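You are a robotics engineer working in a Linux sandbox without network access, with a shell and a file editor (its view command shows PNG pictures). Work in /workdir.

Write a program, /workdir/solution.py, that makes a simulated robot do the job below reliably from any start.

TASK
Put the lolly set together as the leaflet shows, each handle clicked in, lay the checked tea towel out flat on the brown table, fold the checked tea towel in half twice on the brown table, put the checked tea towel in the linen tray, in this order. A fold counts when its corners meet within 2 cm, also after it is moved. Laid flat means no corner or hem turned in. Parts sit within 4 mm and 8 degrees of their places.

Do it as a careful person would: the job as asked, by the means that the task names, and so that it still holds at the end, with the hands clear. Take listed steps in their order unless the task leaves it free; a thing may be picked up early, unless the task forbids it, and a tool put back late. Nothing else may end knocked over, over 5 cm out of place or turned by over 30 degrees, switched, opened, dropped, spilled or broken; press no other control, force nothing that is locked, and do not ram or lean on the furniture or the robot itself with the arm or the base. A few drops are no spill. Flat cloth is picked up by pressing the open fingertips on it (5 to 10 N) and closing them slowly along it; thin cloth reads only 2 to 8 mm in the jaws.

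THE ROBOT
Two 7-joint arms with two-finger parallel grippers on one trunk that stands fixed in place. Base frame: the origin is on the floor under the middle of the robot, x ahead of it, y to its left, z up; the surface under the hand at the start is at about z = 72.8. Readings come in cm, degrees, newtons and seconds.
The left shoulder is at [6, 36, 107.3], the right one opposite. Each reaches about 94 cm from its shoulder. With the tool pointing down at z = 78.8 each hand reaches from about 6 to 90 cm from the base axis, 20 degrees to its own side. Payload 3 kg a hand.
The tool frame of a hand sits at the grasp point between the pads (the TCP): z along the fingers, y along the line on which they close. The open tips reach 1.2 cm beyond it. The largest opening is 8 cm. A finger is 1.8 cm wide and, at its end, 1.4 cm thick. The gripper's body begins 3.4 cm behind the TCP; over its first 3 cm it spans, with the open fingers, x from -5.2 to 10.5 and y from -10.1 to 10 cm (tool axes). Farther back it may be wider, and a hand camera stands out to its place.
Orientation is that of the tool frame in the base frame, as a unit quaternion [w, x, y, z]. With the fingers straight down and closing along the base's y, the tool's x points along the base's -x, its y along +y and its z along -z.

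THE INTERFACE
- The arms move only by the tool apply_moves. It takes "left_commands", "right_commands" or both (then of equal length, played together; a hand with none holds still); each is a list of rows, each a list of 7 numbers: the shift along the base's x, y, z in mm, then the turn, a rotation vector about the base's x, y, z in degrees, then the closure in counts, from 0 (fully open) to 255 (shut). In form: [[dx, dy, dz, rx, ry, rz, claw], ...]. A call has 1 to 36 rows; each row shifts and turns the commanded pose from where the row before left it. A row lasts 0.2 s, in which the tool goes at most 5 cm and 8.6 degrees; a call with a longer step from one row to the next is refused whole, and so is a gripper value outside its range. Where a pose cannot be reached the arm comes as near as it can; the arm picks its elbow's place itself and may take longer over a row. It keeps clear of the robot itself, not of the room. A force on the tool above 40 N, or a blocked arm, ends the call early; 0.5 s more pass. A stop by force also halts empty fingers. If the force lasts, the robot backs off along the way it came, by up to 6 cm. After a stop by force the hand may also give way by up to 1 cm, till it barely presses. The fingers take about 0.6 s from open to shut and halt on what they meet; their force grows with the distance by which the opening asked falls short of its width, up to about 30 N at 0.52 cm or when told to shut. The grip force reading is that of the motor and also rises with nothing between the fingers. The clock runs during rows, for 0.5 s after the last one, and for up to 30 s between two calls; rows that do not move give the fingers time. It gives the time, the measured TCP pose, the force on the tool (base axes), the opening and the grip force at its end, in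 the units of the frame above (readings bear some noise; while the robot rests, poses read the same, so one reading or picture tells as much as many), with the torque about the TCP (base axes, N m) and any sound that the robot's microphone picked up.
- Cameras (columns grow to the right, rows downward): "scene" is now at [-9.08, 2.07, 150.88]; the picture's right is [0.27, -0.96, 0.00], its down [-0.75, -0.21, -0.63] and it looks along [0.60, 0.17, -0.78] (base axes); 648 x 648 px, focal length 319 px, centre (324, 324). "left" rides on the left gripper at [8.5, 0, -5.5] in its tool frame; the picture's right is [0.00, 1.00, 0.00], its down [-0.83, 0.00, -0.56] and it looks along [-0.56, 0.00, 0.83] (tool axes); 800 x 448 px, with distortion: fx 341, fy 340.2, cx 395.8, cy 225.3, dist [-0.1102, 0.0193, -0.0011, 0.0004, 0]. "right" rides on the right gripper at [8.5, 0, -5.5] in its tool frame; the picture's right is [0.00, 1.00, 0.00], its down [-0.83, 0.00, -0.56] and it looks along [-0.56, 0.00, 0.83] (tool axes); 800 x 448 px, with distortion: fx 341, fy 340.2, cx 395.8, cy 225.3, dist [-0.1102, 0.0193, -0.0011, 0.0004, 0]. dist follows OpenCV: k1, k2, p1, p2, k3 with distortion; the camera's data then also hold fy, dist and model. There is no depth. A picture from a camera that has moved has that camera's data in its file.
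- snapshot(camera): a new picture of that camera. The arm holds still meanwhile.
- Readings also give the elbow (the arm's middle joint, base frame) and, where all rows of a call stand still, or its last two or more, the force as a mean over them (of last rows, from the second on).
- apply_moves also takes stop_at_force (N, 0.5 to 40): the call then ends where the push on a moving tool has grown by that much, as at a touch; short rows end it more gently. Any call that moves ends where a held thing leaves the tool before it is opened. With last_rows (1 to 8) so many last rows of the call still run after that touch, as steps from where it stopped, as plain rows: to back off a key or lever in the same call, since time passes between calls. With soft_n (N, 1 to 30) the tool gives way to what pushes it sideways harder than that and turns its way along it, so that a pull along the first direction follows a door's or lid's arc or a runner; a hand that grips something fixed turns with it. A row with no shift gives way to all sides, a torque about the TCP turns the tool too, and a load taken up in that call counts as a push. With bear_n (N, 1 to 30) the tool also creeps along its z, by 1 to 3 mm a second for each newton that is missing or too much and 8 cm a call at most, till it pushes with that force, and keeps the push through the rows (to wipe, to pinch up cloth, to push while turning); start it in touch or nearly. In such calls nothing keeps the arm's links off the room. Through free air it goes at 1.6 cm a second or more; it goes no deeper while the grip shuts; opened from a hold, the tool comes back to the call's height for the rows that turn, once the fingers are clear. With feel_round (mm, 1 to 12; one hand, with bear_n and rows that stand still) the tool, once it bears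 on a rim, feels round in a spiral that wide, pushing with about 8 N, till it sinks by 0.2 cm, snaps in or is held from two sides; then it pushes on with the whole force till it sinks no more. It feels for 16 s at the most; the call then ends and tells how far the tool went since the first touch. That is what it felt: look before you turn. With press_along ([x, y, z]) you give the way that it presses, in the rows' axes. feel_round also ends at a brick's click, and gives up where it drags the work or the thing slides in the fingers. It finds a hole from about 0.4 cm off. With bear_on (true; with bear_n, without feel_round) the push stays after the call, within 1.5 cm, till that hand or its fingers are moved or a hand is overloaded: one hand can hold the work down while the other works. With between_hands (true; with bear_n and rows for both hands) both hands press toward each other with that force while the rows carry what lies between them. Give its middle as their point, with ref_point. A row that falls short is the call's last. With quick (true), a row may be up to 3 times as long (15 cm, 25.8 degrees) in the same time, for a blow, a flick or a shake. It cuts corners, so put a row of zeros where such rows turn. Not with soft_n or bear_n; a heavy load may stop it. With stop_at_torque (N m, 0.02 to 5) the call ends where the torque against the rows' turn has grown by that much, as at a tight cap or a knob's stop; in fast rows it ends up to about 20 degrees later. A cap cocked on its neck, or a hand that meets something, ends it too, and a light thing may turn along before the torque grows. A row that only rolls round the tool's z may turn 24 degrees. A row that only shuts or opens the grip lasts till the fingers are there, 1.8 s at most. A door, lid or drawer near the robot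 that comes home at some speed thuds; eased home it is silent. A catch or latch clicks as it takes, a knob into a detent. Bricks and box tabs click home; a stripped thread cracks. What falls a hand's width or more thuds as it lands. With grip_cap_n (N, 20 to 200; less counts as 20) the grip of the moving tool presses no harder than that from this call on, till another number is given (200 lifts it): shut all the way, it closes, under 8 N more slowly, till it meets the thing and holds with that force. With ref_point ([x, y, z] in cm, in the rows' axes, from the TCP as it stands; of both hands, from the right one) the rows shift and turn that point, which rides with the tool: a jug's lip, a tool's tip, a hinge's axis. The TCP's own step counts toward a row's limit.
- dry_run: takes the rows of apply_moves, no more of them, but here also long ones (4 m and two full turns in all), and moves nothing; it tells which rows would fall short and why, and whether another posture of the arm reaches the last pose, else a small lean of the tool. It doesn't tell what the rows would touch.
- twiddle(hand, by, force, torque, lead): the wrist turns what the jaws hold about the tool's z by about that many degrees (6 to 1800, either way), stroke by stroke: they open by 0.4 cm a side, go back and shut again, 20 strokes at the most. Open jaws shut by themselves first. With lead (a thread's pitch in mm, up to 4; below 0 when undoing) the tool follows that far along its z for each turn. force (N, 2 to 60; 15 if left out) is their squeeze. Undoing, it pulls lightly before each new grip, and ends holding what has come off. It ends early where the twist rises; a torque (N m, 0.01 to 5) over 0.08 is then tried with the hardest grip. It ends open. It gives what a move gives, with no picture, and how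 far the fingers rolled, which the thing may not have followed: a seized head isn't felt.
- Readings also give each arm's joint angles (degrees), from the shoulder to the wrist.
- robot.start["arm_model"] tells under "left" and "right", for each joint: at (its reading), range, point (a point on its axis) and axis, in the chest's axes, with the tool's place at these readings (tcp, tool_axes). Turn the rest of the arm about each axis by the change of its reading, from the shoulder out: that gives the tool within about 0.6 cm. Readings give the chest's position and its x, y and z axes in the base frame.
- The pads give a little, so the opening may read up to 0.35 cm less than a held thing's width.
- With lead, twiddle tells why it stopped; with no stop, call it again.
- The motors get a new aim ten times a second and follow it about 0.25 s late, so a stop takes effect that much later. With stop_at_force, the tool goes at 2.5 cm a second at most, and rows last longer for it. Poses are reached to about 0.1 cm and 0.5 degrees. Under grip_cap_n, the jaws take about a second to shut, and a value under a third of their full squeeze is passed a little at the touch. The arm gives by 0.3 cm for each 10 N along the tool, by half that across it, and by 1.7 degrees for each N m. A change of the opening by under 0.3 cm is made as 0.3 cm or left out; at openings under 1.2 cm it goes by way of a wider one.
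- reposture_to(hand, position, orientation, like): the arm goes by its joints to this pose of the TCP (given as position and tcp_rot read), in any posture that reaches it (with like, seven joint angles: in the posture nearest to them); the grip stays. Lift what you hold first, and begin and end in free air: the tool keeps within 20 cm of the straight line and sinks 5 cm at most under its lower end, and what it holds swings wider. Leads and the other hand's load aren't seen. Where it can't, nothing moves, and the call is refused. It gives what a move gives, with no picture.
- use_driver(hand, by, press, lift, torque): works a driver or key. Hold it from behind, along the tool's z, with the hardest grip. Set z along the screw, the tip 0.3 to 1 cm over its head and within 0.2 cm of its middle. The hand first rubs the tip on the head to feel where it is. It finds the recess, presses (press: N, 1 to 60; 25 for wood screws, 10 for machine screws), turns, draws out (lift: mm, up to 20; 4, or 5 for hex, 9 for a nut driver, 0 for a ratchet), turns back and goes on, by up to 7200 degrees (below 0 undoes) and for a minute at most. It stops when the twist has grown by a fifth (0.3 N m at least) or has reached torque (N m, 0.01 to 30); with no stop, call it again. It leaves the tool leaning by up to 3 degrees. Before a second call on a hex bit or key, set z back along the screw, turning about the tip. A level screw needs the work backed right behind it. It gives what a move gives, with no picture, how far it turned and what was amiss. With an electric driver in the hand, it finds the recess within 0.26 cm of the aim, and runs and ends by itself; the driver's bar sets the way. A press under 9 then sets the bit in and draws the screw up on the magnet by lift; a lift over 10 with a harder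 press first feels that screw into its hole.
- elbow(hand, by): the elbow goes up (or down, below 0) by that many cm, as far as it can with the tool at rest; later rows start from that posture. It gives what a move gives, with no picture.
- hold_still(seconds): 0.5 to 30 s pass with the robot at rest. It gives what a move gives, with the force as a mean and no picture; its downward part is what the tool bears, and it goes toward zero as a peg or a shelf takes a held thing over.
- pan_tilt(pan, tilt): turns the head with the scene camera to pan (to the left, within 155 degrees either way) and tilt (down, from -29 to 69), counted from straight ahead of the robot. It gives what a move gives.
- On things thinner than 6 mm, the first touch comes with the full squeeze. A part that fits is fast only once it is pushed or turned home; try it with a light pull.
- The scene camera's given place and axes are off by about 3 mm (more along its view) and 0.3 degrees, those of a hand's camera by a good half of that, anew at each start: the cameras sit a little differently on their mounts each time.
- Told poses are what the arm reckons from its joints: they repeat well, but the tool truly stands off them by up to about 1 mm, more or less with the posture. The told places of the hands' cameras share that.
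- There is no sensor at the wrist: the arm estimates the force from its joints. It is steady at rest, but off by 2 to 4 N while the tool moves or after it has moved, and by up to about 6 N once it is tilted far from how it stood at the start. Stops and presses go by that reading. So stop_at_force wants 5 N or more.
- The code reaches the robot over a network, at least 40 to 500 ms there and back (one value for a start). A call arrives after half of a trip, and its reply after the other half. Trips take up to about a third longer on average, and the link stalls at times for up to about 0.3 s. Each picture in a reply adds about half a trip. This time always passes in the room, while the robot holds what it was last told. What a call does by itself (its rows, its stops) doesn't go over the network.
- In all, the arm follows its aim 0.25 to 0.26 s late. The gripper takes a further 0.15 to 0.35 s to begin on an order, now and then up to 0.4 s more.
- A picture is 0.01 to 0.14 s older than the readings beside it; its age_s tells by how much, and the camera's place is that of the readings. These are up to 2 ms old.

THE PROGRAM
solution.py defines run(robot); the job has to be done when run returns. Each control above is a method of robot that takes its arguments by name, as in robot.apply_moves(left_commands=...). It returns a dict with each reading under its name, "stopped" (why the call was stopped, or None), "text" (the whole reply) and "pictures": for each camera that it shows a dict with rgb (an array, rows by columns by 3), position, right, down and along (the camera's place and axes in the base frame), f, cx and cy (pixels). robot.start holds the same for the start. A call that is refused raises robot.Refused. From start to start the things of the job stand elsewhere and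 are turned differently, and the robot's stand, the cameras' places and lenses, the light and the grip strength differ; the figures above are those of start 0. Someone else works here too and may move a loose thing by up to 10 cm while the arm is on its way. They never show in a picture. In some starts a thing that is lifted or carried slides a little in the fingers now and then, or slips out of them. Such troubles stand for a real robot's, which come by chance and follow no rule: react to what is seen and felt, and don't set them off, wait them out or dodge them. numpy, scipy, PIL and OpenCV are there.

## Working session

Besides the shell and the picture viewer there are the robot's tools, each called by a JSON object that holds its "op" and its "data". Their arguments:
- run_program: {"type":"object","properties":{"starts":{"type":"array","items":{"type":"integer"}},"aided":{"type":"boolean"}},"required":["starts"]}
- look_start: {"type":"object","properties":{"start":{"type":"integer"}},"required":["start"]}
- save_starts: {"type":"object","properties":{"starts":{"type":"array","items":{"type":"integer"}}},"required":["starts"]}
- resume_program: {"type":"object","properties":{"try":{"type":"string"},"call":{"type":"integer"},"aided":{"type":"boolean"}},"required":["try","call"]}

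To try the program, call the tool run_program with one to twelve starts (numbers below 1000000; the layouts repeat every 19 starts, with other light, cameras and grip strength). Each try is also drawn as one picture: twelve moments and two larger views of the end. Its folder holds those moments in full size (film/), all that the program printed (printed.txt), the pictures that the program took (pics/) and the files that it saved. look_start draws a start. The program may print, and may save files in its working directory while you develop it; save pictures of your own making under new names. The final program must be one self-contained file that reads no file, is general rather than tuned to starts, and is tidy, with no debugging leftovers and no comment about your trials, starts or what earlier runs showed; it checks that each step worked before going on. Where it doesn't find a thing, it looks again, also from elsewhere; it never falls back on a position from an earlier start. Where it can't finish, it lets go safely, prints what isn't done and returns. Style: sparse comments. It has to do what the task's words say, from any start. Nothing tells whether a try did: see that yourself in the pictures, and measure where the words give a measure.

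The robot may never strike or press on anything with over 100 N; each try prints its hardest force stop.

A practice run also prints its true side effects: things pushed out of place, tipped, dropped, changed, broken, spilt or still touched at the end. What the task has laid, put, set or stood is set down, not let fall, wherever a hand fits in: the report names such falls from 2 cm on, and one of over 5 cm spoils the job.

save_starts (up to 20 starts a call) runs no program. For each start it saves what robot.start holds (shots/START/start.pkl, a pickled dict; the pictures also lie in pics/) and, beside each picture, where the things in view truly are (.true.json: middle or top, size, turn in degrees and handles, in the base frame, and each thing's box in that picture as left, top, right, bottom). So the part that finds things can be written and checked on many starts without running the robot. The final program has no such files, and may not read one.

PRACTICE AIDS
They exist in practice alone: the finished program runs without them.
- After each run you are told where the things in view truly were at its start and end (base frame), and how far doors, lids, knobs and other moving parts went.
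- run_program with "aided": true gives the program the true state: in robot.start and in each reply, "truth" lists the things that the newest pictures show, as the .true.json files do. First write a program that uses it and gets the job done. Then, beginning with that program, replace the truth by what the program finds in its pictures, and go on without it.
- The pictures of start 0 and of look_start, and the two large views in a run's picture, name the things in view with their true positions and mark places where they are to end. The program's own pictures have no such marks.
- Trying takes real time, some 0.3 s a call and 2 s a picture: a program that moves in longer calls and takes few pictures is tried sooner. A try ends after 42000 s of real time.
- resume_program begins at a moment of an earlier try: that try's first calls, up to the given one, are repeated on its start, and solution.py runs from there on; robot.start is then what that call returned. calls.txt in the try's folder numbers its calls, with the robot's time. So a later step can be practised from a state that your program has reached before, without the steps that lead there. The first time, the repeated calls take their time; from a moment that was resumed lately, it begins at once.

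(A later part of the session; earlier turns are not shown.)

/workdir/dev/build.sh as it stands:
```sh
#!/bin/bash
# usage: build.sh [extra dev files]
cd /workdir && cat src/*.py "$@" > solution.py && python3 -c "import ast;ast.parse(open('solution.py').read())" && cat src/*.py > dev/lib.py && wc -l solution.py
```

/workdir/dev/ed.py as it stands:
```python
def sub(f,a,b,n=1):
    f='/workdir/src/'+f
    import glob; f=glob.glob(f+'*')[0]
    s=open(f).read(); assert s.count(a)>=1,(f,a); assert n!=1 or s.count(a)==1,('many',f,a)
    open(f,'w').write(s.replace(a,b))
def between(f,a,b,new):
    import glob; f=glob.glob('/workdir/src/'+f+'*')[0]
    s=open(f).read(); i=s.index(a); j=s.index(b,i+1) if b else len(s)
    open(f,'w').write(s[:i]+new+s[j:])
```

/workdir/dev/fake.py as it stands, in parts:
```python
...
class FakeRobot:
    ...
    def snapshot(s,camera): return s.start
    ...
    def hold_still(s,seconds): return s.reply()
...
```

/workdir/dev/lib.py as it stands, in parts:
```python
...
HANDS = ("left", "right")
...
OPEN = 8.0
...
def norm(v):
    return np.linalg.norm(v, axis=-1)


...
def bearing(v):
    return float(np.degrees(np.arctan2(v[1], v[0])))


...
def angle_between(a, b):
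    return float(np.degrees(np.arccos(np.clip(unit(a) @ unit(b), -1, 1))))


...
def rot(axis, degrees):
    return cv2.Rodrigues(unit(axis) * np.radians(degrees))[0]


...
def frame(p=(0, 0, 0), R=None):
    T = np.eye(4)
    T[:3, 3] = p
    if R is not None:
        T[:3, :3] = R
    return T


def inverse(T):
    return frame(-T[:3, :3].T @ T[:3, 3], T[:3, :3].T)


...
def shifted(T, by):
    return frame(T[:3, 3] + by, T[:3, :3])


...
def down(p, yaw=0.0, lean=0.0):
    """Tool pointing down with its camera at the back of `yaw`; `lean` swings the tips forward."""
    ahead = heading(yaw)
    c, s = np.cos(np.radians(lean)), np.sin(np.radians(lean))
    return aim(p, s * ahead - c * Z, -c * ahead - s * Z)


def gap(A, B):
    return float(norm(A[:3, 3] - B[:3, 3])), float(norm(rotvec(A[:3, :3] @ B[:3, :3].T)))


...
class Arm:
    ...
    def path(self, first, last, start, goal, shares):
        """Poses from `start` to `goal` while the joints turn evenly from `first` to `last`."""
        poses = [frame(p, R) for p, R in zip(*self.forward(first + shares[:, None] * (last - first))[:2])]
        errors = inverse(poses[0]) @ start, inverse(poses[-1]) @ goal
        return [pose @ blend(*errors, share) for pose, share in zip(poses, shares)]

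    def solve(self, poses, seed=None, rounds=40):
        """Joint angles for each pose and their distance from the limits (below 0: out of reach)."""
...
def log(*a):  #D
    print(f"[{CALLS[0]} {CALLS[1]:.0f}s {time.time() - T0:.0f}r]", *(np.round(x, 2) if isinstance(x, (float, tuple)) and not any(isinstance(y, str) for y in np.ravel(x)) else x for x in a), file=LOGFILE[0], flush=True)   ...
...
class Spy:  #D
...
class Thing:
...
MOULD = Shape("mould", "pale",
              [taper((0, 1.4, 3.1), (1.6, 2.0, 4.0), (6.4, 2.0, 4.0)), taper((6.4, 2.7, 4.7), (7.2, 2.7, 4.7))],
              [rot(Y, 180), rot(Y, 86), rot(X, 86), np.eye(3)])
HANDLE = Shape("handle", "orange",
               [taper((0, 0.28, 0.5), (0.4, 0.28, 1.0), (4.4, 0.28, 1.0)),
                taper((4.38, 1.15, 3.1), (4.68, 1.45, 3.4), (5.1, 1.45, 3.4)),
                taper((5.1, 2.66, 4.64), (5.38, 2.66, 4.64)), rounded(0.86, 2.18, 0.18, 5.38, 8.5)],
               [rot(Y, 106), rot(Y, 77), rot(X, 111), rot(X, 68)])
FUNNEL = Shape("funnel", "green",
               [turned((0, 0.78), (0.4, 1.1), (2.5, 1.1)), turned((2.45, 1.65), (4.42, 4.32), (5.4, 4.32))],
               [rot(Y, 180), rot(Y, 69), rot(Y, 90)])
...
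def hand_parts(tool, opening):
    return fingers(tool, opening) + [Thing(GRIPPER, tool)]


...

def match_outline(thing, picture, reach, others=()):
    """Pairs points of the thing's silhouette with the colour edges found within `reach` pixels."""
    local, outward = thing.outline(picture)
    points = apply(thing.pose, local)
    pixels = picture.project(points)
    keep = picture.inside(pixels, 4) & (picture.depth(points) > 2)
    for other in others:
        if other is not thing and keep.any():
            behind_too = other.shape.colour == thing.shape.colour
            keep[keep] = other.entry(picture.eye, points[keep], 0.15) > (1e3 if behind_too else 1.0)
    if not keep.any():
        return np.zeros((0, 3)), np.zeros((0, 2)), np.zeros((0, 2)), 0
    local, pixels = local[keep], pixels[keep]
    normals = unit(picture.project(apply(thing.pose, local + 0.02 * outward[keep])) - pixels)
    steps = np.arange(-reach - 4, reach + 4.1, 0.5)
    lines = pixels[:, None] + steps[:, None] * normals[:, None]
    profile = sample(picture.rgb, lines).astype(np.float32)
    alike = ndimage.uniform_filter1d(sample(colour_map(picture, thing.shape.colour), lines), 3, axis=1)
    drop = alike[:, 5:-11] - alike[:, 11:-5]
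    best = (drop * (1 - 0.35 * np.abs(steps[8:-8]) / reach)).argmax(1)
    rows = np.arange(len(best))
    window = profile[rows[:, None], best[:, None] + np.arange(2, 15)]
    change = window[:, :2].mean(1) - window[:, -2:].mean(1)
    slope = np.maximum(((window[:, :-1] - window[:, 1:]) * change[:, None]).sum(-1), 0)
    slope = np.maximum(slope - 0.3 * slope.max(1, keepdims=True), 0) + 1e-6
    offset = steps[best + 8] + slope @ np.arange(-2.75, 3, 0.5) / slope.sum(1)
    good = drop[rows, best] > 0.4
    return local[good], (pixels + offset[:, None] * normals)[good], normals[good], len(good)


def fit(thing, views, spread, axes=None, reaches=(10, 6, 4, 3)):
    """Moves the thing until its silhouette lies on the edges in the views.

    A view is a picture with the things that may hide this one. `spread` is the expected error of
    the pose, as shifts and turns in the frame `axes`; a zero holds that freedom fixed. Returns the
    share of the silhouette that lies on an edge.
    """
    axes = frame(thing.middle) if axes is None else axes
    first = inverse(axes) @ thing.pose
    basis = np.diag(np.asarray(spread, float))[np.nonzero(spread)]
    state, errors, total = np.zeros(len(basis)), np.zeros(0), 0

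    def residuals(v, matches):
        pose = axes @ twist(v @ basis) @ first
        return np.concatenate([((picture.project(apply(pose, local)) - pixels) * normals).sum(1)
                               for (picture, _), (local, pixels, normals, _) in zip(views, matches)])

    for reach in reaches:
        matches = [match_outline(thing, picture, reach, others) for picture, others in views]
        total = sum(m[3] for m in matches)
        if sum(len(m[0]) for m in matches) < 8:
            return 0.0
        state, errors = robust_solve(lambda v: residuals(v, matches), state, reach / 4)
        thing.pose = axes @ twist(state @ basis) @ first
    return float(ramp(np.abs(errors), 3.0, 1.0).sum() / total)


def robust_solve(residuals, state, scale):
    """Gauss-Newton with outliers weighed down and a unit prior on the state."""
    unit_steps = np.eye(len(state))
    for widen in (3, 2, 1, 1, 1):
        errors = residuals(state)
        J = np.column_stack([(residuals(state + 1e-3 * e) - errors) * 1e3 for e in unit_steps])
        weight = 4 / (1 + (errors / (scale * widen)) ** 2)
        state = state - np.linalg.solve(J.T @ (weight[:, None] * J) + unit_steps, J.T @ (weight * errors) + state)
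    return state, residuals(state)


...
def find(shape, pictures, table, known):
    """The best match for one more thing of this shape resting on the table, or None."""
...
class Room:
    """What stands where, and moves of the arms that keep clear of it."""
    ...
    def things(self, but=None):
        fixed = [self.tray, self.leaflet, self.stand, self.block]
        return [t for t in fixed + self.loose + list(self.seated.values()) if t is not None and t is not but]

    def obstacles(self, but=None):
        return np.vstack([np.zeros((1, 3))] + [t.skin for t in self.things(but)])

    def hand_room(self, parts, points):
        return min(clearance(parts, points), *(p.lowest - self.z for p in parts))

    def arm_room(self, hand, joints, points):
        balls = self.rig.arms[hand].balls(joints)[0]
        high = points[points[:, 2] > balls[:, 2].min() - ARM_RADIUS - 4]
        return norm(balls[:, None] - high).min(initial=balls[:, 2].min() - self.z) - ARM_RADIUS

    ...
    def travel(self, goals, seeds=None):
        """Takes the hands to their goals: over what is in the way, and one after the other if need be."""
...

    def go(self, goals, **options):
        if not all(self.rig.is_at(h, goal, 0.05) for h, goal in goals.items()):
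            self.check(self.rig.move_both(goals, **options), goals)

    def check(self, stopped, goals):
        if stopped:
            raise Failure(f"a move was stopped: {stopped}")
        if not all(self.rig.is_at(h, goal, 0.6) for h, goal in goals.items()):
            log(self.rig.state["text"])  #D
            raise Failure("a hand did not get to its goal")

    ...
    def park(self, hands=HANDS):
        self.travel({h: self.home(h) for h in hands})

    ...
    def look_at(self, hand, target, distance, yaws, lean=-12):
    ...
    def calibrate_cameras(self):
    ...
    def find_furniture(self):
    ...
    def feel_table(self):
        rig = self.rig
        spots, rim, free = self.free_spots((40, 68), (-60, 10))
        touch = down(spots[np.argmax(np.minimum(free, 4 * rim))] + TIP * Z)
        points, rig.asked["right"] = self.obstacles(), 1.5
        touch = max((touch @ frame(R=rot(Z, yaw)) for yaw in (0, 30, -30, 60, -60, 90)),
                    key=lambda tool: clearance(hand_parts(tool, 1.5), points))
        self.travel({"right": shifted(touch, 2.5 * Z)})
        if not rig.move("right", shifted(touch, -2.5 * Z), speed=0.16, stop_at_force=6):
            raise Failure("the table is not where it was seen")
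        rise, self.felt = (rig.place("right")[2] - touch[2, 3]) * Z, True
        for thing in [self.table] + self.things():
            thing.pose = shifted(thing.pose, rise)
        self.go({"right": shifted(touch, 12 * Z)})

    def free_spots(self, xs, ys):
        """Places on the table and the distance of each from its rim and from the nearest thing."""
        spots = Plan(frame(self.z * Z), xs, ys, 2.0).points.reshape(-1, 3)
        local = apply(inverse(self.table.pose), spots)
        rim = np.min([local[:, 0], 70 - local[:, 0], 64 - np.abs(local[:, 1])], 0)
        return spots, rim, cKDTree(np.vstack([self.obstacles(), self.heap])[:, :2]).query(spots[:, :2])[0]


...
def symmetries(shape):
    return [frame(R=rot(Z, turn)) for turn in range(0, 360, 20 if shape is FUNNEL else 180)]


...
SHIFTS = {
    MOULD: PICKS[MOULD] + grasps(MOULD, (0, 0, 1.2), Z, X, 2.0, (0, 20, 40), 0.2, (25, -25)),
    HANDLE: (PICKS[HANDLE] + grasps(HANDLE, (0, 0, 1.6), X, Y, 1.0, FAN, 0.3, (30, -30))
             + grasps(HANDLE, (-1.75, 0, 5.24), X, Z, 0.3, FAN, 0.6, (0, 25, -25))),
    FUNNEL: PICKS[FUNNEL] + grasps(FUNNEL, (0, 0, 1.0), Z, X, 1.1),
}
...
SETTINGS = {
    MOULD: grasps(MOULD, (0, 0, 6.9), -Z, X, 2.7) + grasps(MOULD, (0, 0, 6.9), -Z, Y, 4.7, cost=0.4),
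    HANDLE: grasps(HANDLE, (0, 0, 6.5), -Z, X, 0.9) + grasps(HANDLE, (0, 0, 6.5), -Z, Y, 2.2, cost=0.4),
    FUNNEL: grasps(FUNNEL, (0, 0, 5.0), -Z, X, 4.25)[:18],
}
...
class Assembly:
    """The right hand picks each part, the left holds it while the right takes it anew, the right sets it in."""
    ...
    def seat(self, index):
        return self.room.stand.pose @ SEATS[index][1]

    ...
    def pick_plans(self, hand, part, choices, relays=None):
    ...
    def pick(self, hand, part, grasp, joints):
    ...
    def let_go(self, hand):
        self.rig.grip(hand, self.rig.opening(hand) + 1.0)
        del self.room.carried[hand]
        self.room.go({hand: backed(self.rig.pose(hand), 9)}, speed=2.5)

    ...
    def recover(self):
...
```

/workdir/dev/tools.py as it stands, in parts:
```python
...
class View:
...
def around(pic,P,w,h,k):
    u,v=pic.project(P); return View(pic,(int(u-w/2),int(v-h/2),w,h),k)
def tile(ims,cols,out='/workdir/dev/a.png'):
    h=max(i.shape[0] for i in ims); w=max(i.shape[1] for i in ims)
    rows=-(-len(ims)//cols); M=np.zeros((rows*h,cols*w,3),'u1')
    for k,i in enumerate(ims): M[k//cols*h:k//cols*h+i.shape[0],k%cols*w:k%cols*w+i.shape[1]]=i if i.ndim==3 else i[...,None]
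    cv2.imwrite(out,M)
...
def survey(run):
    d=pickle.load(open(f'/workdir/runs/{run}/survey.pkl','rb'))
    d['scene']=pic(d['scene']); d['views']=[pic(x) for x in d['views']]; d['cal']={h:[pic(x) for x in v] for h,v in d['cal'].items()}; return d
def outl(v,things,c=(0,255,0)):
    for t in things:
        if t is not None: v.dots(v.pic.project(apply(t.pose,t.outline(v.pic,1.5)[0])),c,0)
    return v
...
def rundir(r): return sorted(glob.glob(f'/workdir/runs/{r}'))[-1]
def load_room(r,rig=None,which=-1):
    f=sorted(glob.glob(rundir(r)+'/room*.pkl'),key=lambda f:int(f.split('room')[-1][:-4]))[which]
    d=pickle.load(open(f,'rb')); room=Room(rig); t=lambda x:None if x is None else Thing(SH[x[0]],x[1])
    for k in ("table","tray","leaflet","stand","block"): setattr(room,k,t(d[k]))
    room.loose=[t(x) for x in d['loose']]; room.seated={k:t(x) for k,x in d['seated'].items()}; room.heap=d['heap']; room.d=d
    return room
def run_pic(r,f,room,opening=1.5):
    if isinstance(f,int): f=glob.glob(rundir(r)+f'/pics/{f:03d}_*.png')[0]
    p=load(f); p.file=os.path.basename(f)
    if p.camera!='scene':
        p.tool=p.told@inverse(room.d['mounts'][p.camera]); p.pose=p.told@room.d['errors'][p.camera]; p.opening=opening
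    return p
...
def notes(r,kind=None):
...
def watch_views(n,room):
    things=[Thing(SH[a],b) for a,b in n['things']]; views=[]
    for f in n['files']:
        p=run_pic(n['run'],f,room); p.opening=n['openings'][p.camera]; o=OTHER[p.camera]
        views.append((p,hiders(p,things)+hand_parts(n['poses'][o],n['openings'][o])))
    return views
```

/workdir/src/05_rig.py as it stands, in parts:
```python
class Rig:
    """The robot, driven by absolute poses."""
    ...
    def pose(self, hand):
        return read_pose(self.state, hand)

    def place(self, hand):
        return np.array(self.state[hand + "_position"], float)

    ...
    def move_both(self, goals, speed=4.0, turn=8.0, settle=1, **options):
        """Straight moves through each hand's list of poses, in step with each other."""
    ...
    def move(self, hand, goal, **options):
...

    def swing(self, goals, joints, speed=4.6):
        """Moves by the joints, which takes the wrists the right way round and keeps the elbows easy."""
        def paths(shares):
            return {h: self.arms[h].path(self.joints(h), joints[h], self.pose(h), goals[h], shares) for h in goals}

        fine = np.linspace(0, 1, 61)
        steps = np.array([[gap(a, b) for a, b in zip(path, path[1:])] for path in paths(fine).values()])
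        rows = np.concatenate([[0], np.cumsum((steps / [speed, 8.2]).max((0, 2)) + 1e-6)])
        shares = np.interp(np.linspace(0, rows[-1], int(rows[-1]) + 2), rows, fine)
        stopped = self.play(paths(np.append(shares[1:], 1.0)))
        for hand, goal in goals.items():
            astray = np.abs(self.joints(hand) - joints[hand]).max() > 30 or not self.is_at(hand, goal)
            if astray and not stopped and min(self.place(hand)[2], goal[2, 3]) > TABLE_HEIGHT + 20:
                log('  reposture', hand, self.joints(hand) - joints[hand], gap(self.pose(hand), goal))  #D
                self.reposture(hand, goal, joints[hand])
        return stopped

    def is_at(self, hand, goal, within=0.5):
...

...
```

View /workdir/dev/a.png

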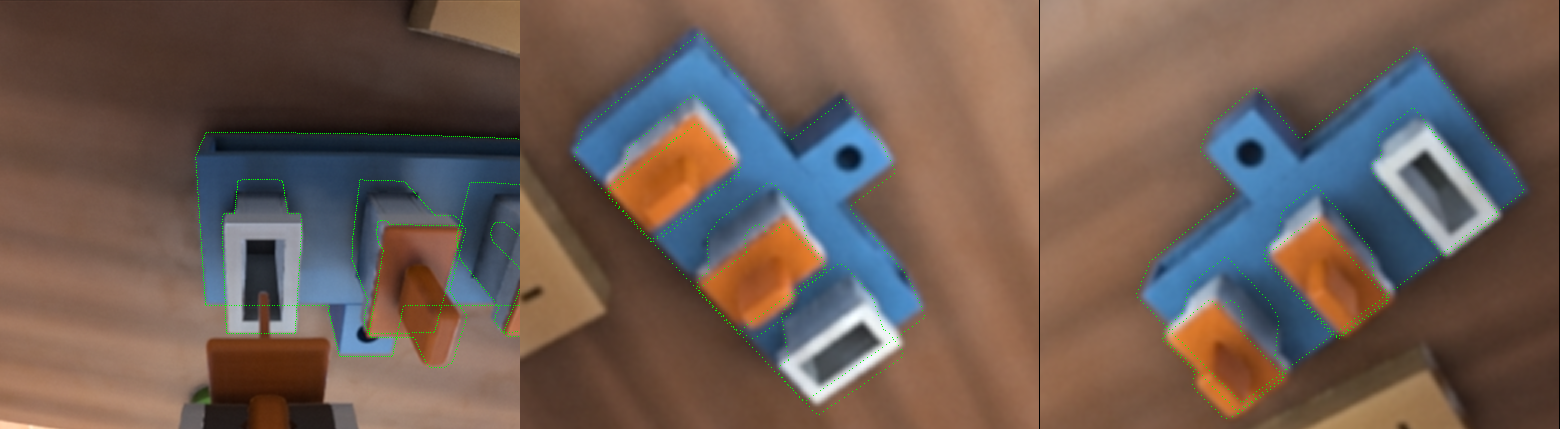

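```bash
cd /workdir && cat > solution.py <<'E'
def run(robot):
    s=robot.start
    print({k:s[k] for k in s if k.endswith(('position','tcp_rot','width')) and 'chest' not in k}, s['text'].split('\n')[-3:])
    for k in range(3):
        r=robot.snapshot(camera='scene'); print([(t['name'][6:],t['centre']) for t in r.get('truth') or [] if 'mould' in t['name']])
        robot.hold_still(seconds=0.5)
E
```

```text
(no output)
```

{"op": "resume_program", "data": {"try": "runs/025_start10", "call": 110, "aided": true}}

```text
start 10: the program ran to its end; ended at 189 s after 6 calls; force stops 0; side effects: lm mould1 on the floor; picture: runs/026_start10/film.png
truly, at the start (base frame, cm): 
truly, at the end (base frame, cm): lolly stand middle [78.2, -24.4, 75.0], turned 172.0 degrees; filling funnel middle [45.5, 7.9, 75.6], turned -58.0 degrees; lolly mould middle [58.2, -17.9, 74.1], turned 62.0 degrees; lolly mould middle [84.0, -23.7, 77.3], turned 172.0 degrees; lolly handle middle [79.1, -8.2, 74.8], turned 4.0 degrees; lolly handle middle [56.1, -3.7, 74.5], turned -161.0 degrees; lolly handle middle [82.0, 4.9, 74.5], turned 57.0 degrees; checked tea towel middle [51.7, 35.8, 75.2], its own corners [[43.2, 31.5, 73.0], [58.3, 26.2, 73.0], [59.0, 45.0, 73.0], [44.9, 45.8, 73.3]], 23% lying open; brown table top [69.4, 30.0, 72.9], turned -75.0 degrees; tray top [51.7, 74.7, 73.5], turned -60.0 degrees; drying block middle [70.1, -2.6, 74.4], turned -65.0 degrees; lolly set leaflet middle [102.1, 1.0, 86.2], turned -74.0 degrees
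{'left_position': [63.16, 19.97, 94.02], 'left_tcp_rot': [0.212, 0.374, 0.842, -0.325], 'left_gripper_width': 0.0, 'right_position': [62.36, 6.59, 99.2], 'right_tcp_rot': [-0.067, 0.311, 0.867, 0.385], 'right_gripper_width': 4.06} ['head pan, tilt: [-0.1, 44.9]', 'heard: thud', 'stopped in row 17 (left hand): the held thing left the tool; the commanded pose is now the measured one']
[('mould', [58.2, -17.9, 74.1]), ('mould', [33.7, 16.9, 72.1]), ('mould', [84.0, -23.7, 77.3])]
[('mould', [58.2, -17.9, 74.1]), ('mould', [4.3, 27.2, 2.1]), ('mould', [84.0, -23.7, 77.3])]
[('mould', [58.2, -17.9, 74.1]), ('mould', [4.3, 27.2, 2.1]), ('mould', [84.0, -23.7, 77.3])]
```

```bash
cd /workdir/dev && python3 - <<'E'
from ed import *
sub('05',"    def swing(self","""    def probe(self, hand, goal, speed, force):
        \"\"\"Moves toward the goal until something stops the hand twice at one place; tells whether it did.\"\"\"
        for _ in range(6):
            before = self.place(hand)
            if not self.move(hand, goal, speed=speed, stop_at_force=force):
                return False
            if norm(self.place(hand) - before) < 0.15:
                break
            speed = min(speed, 0.16)
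        return True

    def swing(self""")
between('18',"    def go(self","    def check(",'''    def go(self, goals, **options):
        if not all(self.rig.is_at(h, goal, 0.05) for h, goal in goals.items()):
            stopped = self.rig.move_both(goals, **options)
            if not stopped and not all(self.rig.is_at(h, goal, 0.3) for h, goal in goals.items()):
                stopped = self.rig.move_both(goals)
            self.check(stopped, goals)

''')
sub('18','if not rig.move("right", shifted(touch, -2.5 * Z), speed=0.16, stop_at_force=6):','if not rig.probe("right", shifted(touch, -2.5 * Z), 0.25, 6):')
E
cat > x6.py <<'E'
def run(robot):
    import traceback
    robot = Spy(robot)
    room = Room(Rig(robot)); rig=room.rig; rng=np.random.default_rng(int(robot.start['left_position'][0]*100))
    room.go({h: shifted(room.rig.pose(h), [-4, 0, 10]) for h in HANDS})
    room.park(); room.calibrate_cameras(); room.find_furniture()
    A=Assembly(room); A.survey()
    for k in range(27):
        try:
            shape=[MOULD,HANDLE,FUNNEL][k%3]; h=[6,9,13][k//9]
            plans=[p for part in room.loose if part.shape is shape for hand in HANDS for p in A.pick_plans(hand,part,SHIFTS[shape])]
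            if not plans: log('NOPLAN',shape.name); continue
            plan=min(plans,key=lambda p:p[0]+(p[1]=='left')-2*hasattr(p[2],'dropped')); hand=plan[1]
            A.pick(*plan[1:])
            spots, rim, free = room.free_spots((46, 76), (-50, 18))
            spot = spots[np.argmax(np.minimum(free, 12) + 0.7 * np.minimum(rim, 22)-np.maximum(norm((spots-rig.arms[hand].shoulder)[:,:2])-68,0))]
            tool=down(spot,bearing(spot-rig.arms[hand].shoulder),rng.uniform(0,40))@frame(R=rot(Z,rng.uniform(60,130)*rng.choice([-1,1])))
            part=Thing(shape,tool@inverse(room.carried[hand][1])); tool=shifted(tool,spot+h*Z-part.middle)
            while room.hand_room(hand_parts(tool,OPEN),room.obstacles())<0.5: tool=shifted(tool,Z); h+=1
            room.travel({hand:tool}); A.let_go(hand)
            room.park(['left']); pics=room.look_at('right',spot,45,(35,-25))
            new=find(shape,pics,room.table,room.things())
            log('DROP',shape.name,h,*((round(norm((new.middle-spot)[:2]),1),round(angle_between(new.pose[:3,2],Z)),new.score) if new else ('lost',spot,[t['centre'] for t in robot.truth if shape.name in t['name']])))
            if new: new.dropped=1; room.loose.append(new)
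        except Failure as e:
            log('TROUBLE',e)
            try: A.recover(); A.survey()
            except Failure as e: log('TROUBLE2',e)
E
./build.sh dev/x6.py
```

```text
1902 solution.py
```

{"op": "run_program", "data": {"starts": [0,2,6,8], "aided": true}}

```text
start 0: the program ran to its end; ended at 623 s after 398 calls; force stops 0; side effects: lm mould0 is still touched; picture: runs/027_start0/film.png
truly, at the start (base frame, cm): 
truly, at the end (base frame, cm): lolly stand middle [55.8, -8.7, 74.9], turned -73.0 degrees; filling funnel middle [62.0, -10.8, 74.2], turned -14.0 degrees; lolly mould middle [52.7, 13.0, 107.5], turned -170.0 degrees; lolly mould middle [55.7, 3.0, 74.9], turned -114.0 degrees; lolly mould middle [64.2, -16.7, 73.9], turned -55.0 degrees; lolly handle middle [64.3, -2.7, 74.2], turned -126.0 degrees; lolly handle middle [64.0, 17.9, 75.3], turned 69.0 degrees; lolly handle middle [65.3, 0.6, 74.4], turned 113.0 degrees; checked tea towel middle [58.4, 30.6, 74.6], its own corners [[52.7, 24.1, 72.9], [64.3, 16.8, 72.9], [67.5, 44.3, 72.9], [48.9, 38.5, 72.9]], 26% lying open; brown table top [66.5, 24.2, 72.8], turned -80.0 degrees; tray top [52.4, 65.5, 73.4], turned -72.0 degrees

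start 2: the program ran to its end; ended at 740 s after 445 calls; force stops 1, the hardest at 67 N; side effects: none; picture: runs/027_start2/film.png
truly, at the start (base frame, cm): 
truly, at the end (base frame, cm): lolly stand middle [56.8, -34.2, 75.2], turned -78.0 degrees; filling funnel middle [63.9, -16.0, 74.6], turned -147.0 degrees; lolly mould middle [61.6, -5.4, 76.2], turned -161.0 degrees; lolly mould middle [58.2, -17.8, 74.3], turned -21.0 degrees; lolly mould middle [67.9, -16.0, 75.3], turned 44.0 degrees; lolly handle middle [67.6, -8.0, 75.7], turned 177.0 degrees; lolly handle middle [61.4, -21.5, 74.7], turned -71.0 degrees; lolly handle middle [83.3, -29.1, 74.7], turned 112.0 degrees; checked tea towel middle [59.8, 6.9, 75.2], its own corners [[52.4, 0.6, 73.2], [61.0, -6.2, 73.2], [66.0, 17.1, 73.2], [56.3, 11.0, 78.5]], 24% lying open; brown table top [71.7, 3.5, 73.1], turned -88.0 degrees; tray top [57.2, 46.3, 73.7], turned -116.0 degrees; drying block middle [69.4, -35.4, 74.6], turned -87.0 degrees; lolly set leaflet middle [95.3, -32.4, 86.4], turned -91.0 degrees

start 6: the program ran to its end; ended at 830 s after 523 calls; force stops 0; side effects: none; picture: runs/027_start6/film.png
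truly, at the start (base frame, cm): 
truly, at the end (base frame, cm): lolly stand middle [58.9, -19.2, 75.6], turned -62.0 degrees; filling funnel middle [65.3, -4.6, 74.8], turned -40.0 degrees; lolly mould middle [60.5, -7.1, 74.6], turned 119.0 degrees; lolly mould middle [66.9, 4.5, 74.6], turned 61.0 degrees; lolly mould middle [56.8, 4.6, 74.6], turned -5.0 degrees; lolly handle middle [66.7, -20.1, 76.1], turned -8.0 degrees; lolly handle middle [46.7, 14.1, 75.1], turned -169.0 degrees; lolly handle middle [83.6, -23.4, 75.1], turned -67.0 degrees; checked tea towel middle [58.4, 31.3, 75.4], its own corners [[49.4, 26.9, 73.6], [61.7, 19.8, 73.7], [66.7, 40.2, 73.6], [52.2, 42.6, 73.7]], 26% lying open; brown table top [65.4, 26.1, 73.5], turned -77.0 degrees; tray top [44.7, 67.6, 74.1], turned -54.0 degrees

start 8: the program ran to its end; ended at 725 s after 438 calls; force stops 0; side effects: none; picture: runs/027_start8/film.png
truly, at the start (base frame, cm): 
truly, at the end (base frame, cm): lolly stand middle [54.9, -26.8, 74.4], turned 75.0 degrees; filling funnel middle [63.2, -23.6, 73.7], turned 92.0 degrees; lolly mould middle [67.3, -25.2, 73.4], turned -101.0 degrees; lolly mould middle [63.0, 4.4, 74.1], turned 10.0 degrees; lolly mould middle [73.8, -21.9, 73.4], turned -108.0 degrees; lolly handle middle [59.9, -61.0, 73.9], turned -86.0 degrees; lolly handle middle [55.2, -42.9, 73.9], turned -30.0 degrees; lolly handle middle [69.0, -8.8, 73.9], turned -166.0 degrees; checked tea towel middle [54.7, 3.6, 74.5], its own corners [[45.5, -1.2, 72.3], [54.7, -9.4, 72.7], [60.7, 13.1, 72.3], [46.0, 9.6, 72.7]], 21% lying open; brown table top [71.0, -3.6, 72.3], turned -90.0 degrees; tray top [59.5, 40.0, 72.9], turned -94.0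 degrees
```

```bash
cd /workdir/runs && for p in mould handle funnel; do echo "$p: "; cat 027_*/log.txt | grep "DROP $p" | sed 's/.*DROP [a-z]* //' | awk '{a[$1]=a[$1]" "$2"("$3")"} END{for(k in a) print k":"a[k]}' | sort -n; done; grep -E "TROUBLE|NOPLAN" 027_*/log.txt | cut -c1-170 | sed 's/\[.*r\]//' | uniq -c | head -30; grep -B4 "67" 027_start2/log.txt | grep -B4 TROUBLE | cut -c1-200 | head
```

```text
mould: 
6: 0.9(180) 1.5(180) 2.1(86) 0.7(180) 1.1(180) 1.3(180) 1.9(180) 2.2(180) 0.9(180) 1.7(180) 3.0(180) 1.4(86)
9: 1.5(86) 6.9(86) 8.7(86) 7.1(86) 5.9(86) 6.8(86) 5.5(86) 7.0(86) 9.0(180) 7.2(86) 0.7(86)
13: lost([) 55.9(0) 5.6(86) 5.2(86) lost([68.) 9.7(86) 6.1(86)
handle: 
6: 1.6(106) 1.1(106) 1.1(106) 0.9(106) 3.0(106) 3.3(111) 0.4(106) 1.9(106) 3.1(106)
7: 1.6(106)
8: 11.4(111)
9: 10.1(106) 4.9(77) 0.8(106) 4.7(106) 0.6(106) 1.4(106) 9.9(106) 4.4(106) 0.3(106)
13: 0.5(111) 3.5(111) 13.4(106) 14.1(106) 8.4(106) 7.4(106) 6.9(106) 4.1(106) 1.5(106)
funnel: 
6: 1.4(90) 1.9(69) 3.5(69) 5.5(69) 2.3(180) 4.6(180) 3.6(69)
9: 5.5(69) 5.3(69) 7.9(69)
10: 6.9(69)
      1 027_start0/log.txt: TROUBLE a move was stopped: stopped in row 4 (right hand): the held thing left the tool; the commanded pose is now the measured one
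      1 027_start0/log.txt: NOPLAN funnel
      1 027_start0/log.txt: TROUBLE a handle is not where it was
      2 027_start0/log.txt: NOPLAN funnel
      1 027_start0/log.txt: TROUBLE a handle is not where it was
      1 027_start0/log.txt: NOPLAN funnel
      1 027_start0/log.txt: TROUBLE the fingers met something on the way to a handle
      1 027_start0/log.txt: NOPLAN funnel
      1 027_start0/log.txt: NOPLAN mould
      1 027_start0/log.txt: TROUBLE a handle is not where it was
      1 027_start0/log.txt: NOPLAN funnel
      1 027_start0/log.txt: NOPLAN mould
      1 027_start0/log.txt: TROUBLE a handle is not where it was
      1 027_start0/log.txt: NOPLAN funnel
      1 027_start2/log.txt: TROUBLE a handle is not where it was
      2 027_start2/log.txt: NOPLAN funnel
      1 027_start2/log.txt: TROUBLE a move was stopped: stopped in row 5 (right hand): the force on the tool passed its limit at 67 N (the readings are from after 
      1 027_start2/log.txt: NOPLAN funnel
      1 027_start2/log.txt: TROUBLE a mould is not where it was
      1 027_start2/log.txt: NOPLAN funnel
      1 027_start2/log.txt: TROUBLE a mould is not where it was
      1 027_start2/log.txt: NOPLAN funnel
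      4 027_start6/log.txt: TROUBLE a funnel is not where it was
      2 027_start6/log.txt: NOPLAN funnel
      1 027_start6/log.txt: TROUBLE a mould is not where it was
      1 027_start6/log.txt: TROUBLE a funnel is not where it was
      6 027_start8/log.txt: NOPLAN funnel
--
[227 363s 288r] DROP mould 9 7.1 86 [0.95 1.  ]
[227 363s 289r]   pick right [ 71.11 -13.68  74.71] [-0.56  0.    7.25] [ 0.87  0.   -0.5 ] 2.2
[230 369s 294r]   pick look 0.11 [ 0.58 -0.48 -0.02]
[230 369s 294r] TROUBLE a handle is not where it was
--
[279 456s 365r] DROP handle 9 4.9 77 [0.73 0.8 ]
[279 456s 365r] NOPLAN funnel
[279 456s 366r]   pick right [ 58.16 -17.91  74.17] [-0.26  0.    6.95] [ 0.87  0.   -0.5 ] 4.7
[282 465s 371r]   pick look 0.91 [0.06 0.03 0.11]
```

```bash
cd /workdir/runs && grep -B6 "at 67 N" 027_start2/log.txt | cut -c1-330; grep -B3 "funnel is not where" 027_start6/log.txt | head -8 | cut -c1-160;  grep lost 027_*/log.txt | cut -c1-250; cd ../dev; cat > m11.py <<'E'
from fake import *
rig=Rig(FakeRobot(4)); room=load_room('025_start4',rig); room.park(); A=Assembly(room)
print(list(room.seated),[t.shape.name for t in room.loose], room.block and room.block.middle)
g=SETTINGS[FUNNEL][0]; arm=rig.arms['right']
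tools=[A.seat(6)@t@g.pose for t in symmetries(FUNNEL)]; q,s=arm.solve(tools); P=room.obstacles()
print(s); print(np.array([room.hand_room(hand_parts(t,5.25),P) for t in tools])); print(np.array([room.arm_room('right',x,P) for x in q]))
E
python3 m11.py
```

```text
[266 435s 348r]   pick look 0.97 [ 0.12 -0.12  0.1 ]
[268 439s 351r]   closed right 2.13 2.2 [0.  1.2 0.6]
[279 456s 365r] DROP handle 9 4.9 77 [0.73 0.8 ]
[279 456s 365r] NOPLAN funnel
[279 456s 366r]   pick right [ 58.16 -17.91  74.17] [-0.26  0.    6.95] [ 0.87  0.   -0.5 ] 4.7
[282 465s 371r]   pick look 0.91 [0.06 0.03 0.11]
[283 467s 372r] TROUBLE a move was stopped: stopped in row 5 (right hand): the force on the tool passed its limit at 67 N (the readings are from after the stop); the commanded pose is now the measured one
[184 288s 250r]   pick right [64.26 -4.3  77.01] [0.  0.  0.7] [0. 0. 1.] 1.1
[187 292s 253r]   pick look 0.45 [-0.04  0.37  0.07]
[189 294s 255r]   pick look 0.41 [-0.35  0.02  0.93]
[189 294s 255r] TROUBLE a funnel is not where it was
--
[240 373s 317r]   pick right [64.22 -4.2  76.92] [0.  0.  0.7] [0. 0. 1.] 1.1
[243 377s 320r]   pick look 0.53 [0.1  0.05 0.04]
[245 379s 322r]   pick look 0.42 [-0.32 -0.07  1.02]
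027_start0/log.txt:[327 501s 433r] DROP mould 13 lost [ 58.   -30.    72.85] [[51.7, -27.7, 106.6], [55.7, 3.0, 74.9], [64.2, -16.7, 73.9]]
027_start8/log.txt:[342 564s 466r] DROP mould 13 lost [68.   -8.   72.21] []
[5, 4, 3, 2, 1, 0] ['funnel'] [ 60.56 -37.92  73.78]
[46.   45.98 45.96 45.95 45.93 45.93 45.93 36.56 20.62 10.04  7.25 17.95 31.44 46.03 46.04 46.04 46.03 46.02]
[ 0.   -0.   -1.1  -0.73 -1.1  -1.1  -0.73 -1.1   0.1   1.55 -0.   -1.1  -0.73 -1.1  -1.1  -0.73 -1.1   0.  ]
[17.93 17.93 17.93 17.93 17.93 17.93 17.93 17.93 17.93 17.93 17.93 17.93 17.93 17.93 17.93 17.93 17.93 17.93]
```

```bash
cd /workdir/dev && grep -E "  in |home|TROUBLE|stand" ../runs/025_start3/log.txt | tail -18 | cut -c1-100 | sed 's/ [0-9]*s [0-9]*r\]//; s/stopped in.*//'; cat > w2.py <<'E'
from tools import *
r=sys.argv[1]; room=load_room(r); ims=[]
fs=sorted(glob.glob(rundir(r)+'/pics/*.png'),key=lambda f:int(os.path.basename(f).split('_')[0]))
for f in fs[-3::2]:
    p=run_pic(r,f,room); ims.append(outl(around(p,room.stand.middle+4*Z,160,130,3),list(room.seated.values())).im)
p=run_pic(r,fs[-5],room); ims.append(outl(View(p,(160,0,480,390)),list(room.seated.values())).im)
tile(ims,3)
E
python3 w2.py 025_start3
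```

```text
[215   stand 0.78 [-0.01 -0.1   0.  ] 0.7
[217   stand 0.8 [0.01 0.01 0.  ] 0.12
[219   in [-0.04  0.09  0.42] [0.9 2.5 0.2] None
[220   home [ 0.12 -0.   -0.23] [1.7 0.3 1.4] heard: snap | 
[257   stand 0.76 [-0.06 -0.02  0.  ] 0.42
[259   stand 0.75 [0.02 0.02 0.  ] 0.16
[261   in [0.08 0.05 0.35] [ 1.4  1.1 -0.1] None
[262   home [ 0.21  0.03 -0.07] [0.6 1.3 2.7] heard: snap | 
[298   stand 0.09 [ 0.   -0.32  0.  ] 8.19
[298 TROUBLE the stand is not where it was
[351   stand 0.82 [-0.06  0.01  0.  ] 0.04
[353   stand 0.82 [-0.03  0.01  0.  ] 0.05
[355   in [-0.04  0.04  0.42] [ 1.5  1.6 -0.3] None
[356   home [ 0.32  0.04 -0.17] [2.  2.  2.2] heard: snap | 
[392   stand 0.89 [0.08 0.08 0.  ] 0.49
[394   stand 0.84 [-0.    0.01  0.  ] 0.09
[396   in [-0.06 -0.01  0.35] [-0.8  1.5  0.4] None
[397   home [0.06 0.01 0.  ] [0.  1.1 2.2] 
```

View /workdir/dev/a.png

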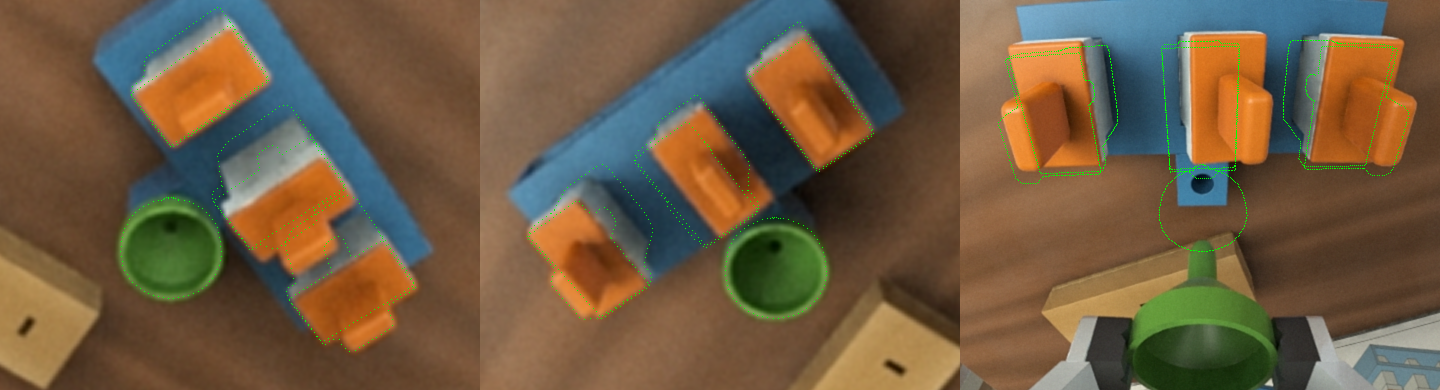

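```bash
cd /workdir/dev && cat > w3.py <<'E'
from tools import *
r=sys.argv[1]; room=load_room(r); ims=[]
for n in notes(r,'watch'):
    if str(n['call']) in sys.argv[2:]:
        for p,o in watch_views(n,room):
            ims.append(View(p,(100,0,600,448),.7).im); cv2.putText(ims[-1],str(n['call']),(3,15),0,.5,(0,255,255))
tile(ims,3)
E
python3 w3.py 025_start3 257 298 351
```

```text
(no output)
```

View /workdir/dev/a.png

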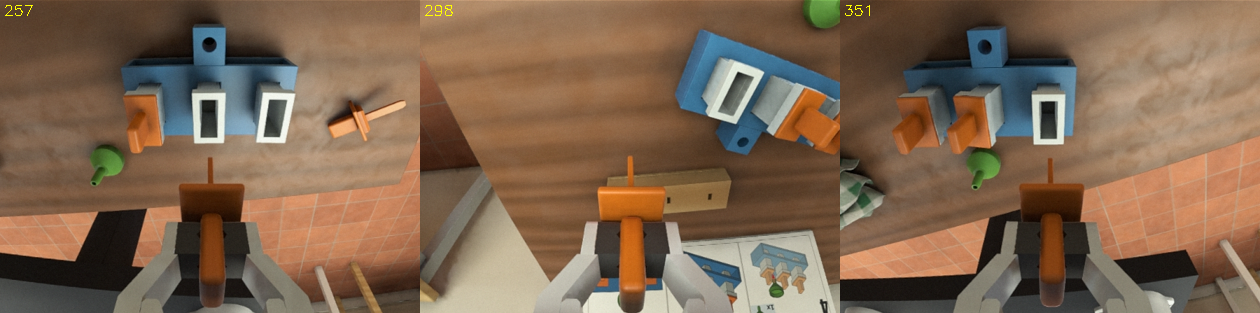

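```bash
cd /workdir/dev && python3 - <<'E'
from ed import *
sub('14',"def match_outline(thing, picture, reach, others=()):","def match_outline(thing, picture, reach, others=(), faint=False):")
sub('14',"    best = (drop * (1","""    if faint:
        shade = ndimage.uniform_filter1d(np.log(profile + 10), 3, axis=1)
        drop = np.maximum(drop, alike[:, 5:-11] * np.tanh(norm(shade[:, 5:-11] - shade[:, 11:-5]) / 0.22) * 0.9)
    best = (drop * (1""")
sub('14',"def fit(thing, views, spread, axes=None, reaches=(10, 6, 4, 3)):","def fit(thing, views, spread, axes=None, reaches=(10, 6, 4, 3), faint=False):")
sub('14',"match_outline(thing, picture, reach, others) for","match_outline(thing, picture, reach, others, faint) for")
sub('14',"weight = 4 / (1 + (errors","weight = min(4, TRUST / len(errors)) / (1 + (errors")
sub('14',"def robust_solve","TRUST = 1e9\ndef robust_solve")
E
./build.sh; cat > w4.py <<'E'
from tools import *
import lib
from multiprocessing import Pool
def one(r):
    r=os.path.basename(r); room=load_room(r); out=[]
    for n in notes(r,'watch'):
        if n['n']==2 and n['shape']=='mould' and n['hand']=='right':
            V=watch_views(n,room); tool=V[0][0].tool; row=[]
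            for trust,faint,re in ((1e9,False,(16,9,5,3)),(60,True,(16,9,5,3)),(60,True,(8,5,3)),(20,True,(8,5,3))):
                lib.TRUST=trust; part=Thing(MOULD,tool@inverse(n['hold'])); m=part.middle; p0=part.pose
                s=fit(part,V,(0.3,0.08,0.3,1.5,6,1.5),tool,re,faint); row+=[s,norm(part.middle-m),gap(part.pose,p0)[1]]
            out.append((r[9:],n['call'],row))
    return out
with Pool(2) as P: R=sum(P.map(one,glob.glob('/workdir/runs/025_*')),[])
for r,c,row in R: print(r,c,' | '.join('%.2f %.2f %2.0f'%tuple(row[i:i+3]) for i in range(0,12,3)))
E
OMP_NUM_THREADS=1 python3 w4.py
```

```text
1878 solution.py
12 40 0.54 0.15  0 | 0.97 0.14  0 | 0.97 0.14  0 | 0.97 0.14  0
12 80 0.54 0.08  0 | 0.96 0.07  1 | 0.96 0.07  1 | 0.96 0.07  1
12 120 0.67 0.19  1 | 0.76 0.18  1 | 0.76 0.17  1 | 0.74 0.17  0
1 40 0.82 0.21  2 | 0.96 0.21  2 | 0.95 0.21  2 | 0.95 0.21  2
1 81 0.78 0.19  1 | 0.97 0.17  0 | 0.96 0.17  1 | 0.95 0.16  1
9 41 0.26 0.26  7 | 0.95 0.15  2 | 0.95 0.14  2 | 0.94 0.10  1
9 74 0.93 0.07  1 | 0.96 0.07  2 | 0.96 0.07  2 | 0.96 0.07  2
9 118 0.79 0.09  2 | 0.95 0.09  2 | 0.95 0.09  2 | 0.95 0.09  2
9 161 0.85 0.07  1 | 0.94 0.07  1 | 0.94 0.07  1 | 0.94 0.07  1
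10 40 0.82 0.25  5 | 0.91 0.18  1 | 0.92 0.19  2 | 0.91 0.18  1
10 103 0.84 0.28  2 | 0.95 0.21  3 | 0.95 0.21  3 | 0.94 0.22  3
10 155 0.80 0.03  0 | 0.95 0.03  0 | 0.95 0.03  0 | 0.95 0.02  0
14 40 0.72 0.21  4 | 0.85 0.02  1 | 0.83 0.03  1 | 0.84 0.04  1
14 81 0.49 0.15  3 | 0.89 0.10  1 | 0.89 0.08  1 | 0.90 0.07  0
14 138 0.48 0.09  1 | 0.78 0.06  1 | 0.76 0.05  1 | 0.77 0.05  1
14 178 0.44 0.44  4 | 0.81 0.51 13 | 0.80 0.51 13 | 0.78 0.47  8
5 40 0.78 0.16  5 | 0.92 0.03  0 | 0.92 0.03  0 | 0.93 0.03  0
5 80 0.73 0.26  6 | 0.82 0.24  5 | 0.83 0.19  2 | 0.83 0.18  2
5 119 0.58 0.23  2 | 0.86 0.22  2 | 0.86 0.05  1 | 0.86 0.05  1
18 39 0.75 0.07  2 | 0.97 0.07  2 | 0.97 0.07  2 | 0.97 0.07  2
18 80 0.56 0.07  4 | 0.87 0.09  2 | 0.87 0.09  2 | 0.87 0.08  2
18 120 0.64 0.12  1 | 0.94 0.12  1 | 0.94 0.12  1 | 0.93 0.12  1
16 38 0.55 0.15  5 | 0.68 0.15  3 | 0.69 0.16  3 | 0.68 0.15  2
16 95 0.58 0.24  3 | 0.71 0.21  3 | 0.66 0.18  3 | 0.66 0.18  2
16 136 0.57 0.25  1 | 0.66 0.24  1 | 0.66 0.24  1 | 0.66 0.24  1
16 176 0.29 0.23  5 | 0.66 0.26  1 | 0.66 0.21  1 | 0.66 0.20  1
16 220 0.42 0.77 18 | 0.67 0.27  2 | 0.65 0.23  3 | 0.65 0.23  3
7 39 0.73 0.06  1 | 0.84 0.13  1 | 0.84 0.13  0 | 0.86 0.12  0
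7 81 0.73 0.09  0 | 0.81 0.07  1 | 0.82 0.06  1 | 0.81 0.07  1
7 121 0.38 0.42  4 | 0.95 0.12  1 | 0.96 0.12  1 | 0.95 0.11  0
13 40 0.81 0.33  4 | 0.94 0.24  1 | 0.94 0.24  1 | 0.94 0.23  0
13 80 0.67 0.14  2 | 0.86 0.14  2 | 0.81 0.10  2 | 0.81 0.08  1
13 120 0.78 0.21  3 | 0.93 0.16  1 | 0.93 0.16  1 | 0.92 0.16  1
3 40 0.76 0.10  1 | 0.87 0.10  1 | 0.87 0.10  1 | 0.87 0.09  1
3 80 0.64 0.36  9 | 0.73 0.41  6 | 0.63 0.25  2 | 0.64 0.24  1
3 114 0.74 0.09  2 | 0.82 0.09  2 | 0.82 0.09  2 | 0.81 0.08  2
3 154 0.84 0.19  2 | 0.89 0.18  2 | 0.89 0.17  2 | 0.90 0.15  1
4 39 0.69 0.19  3 | 0.98 0.16  1 | 0.98 0.16  1 | 0.98 0.15  0
4 79 0.71 0.14  0 | 0.96 0.17  2 | 0.96 0.17  2 | 0.97 0.15  2
4 119 0.72 0.12  1 | 0.94 0.13  2 | 0.94 0.13  2 | 0.93 0.12  1
```

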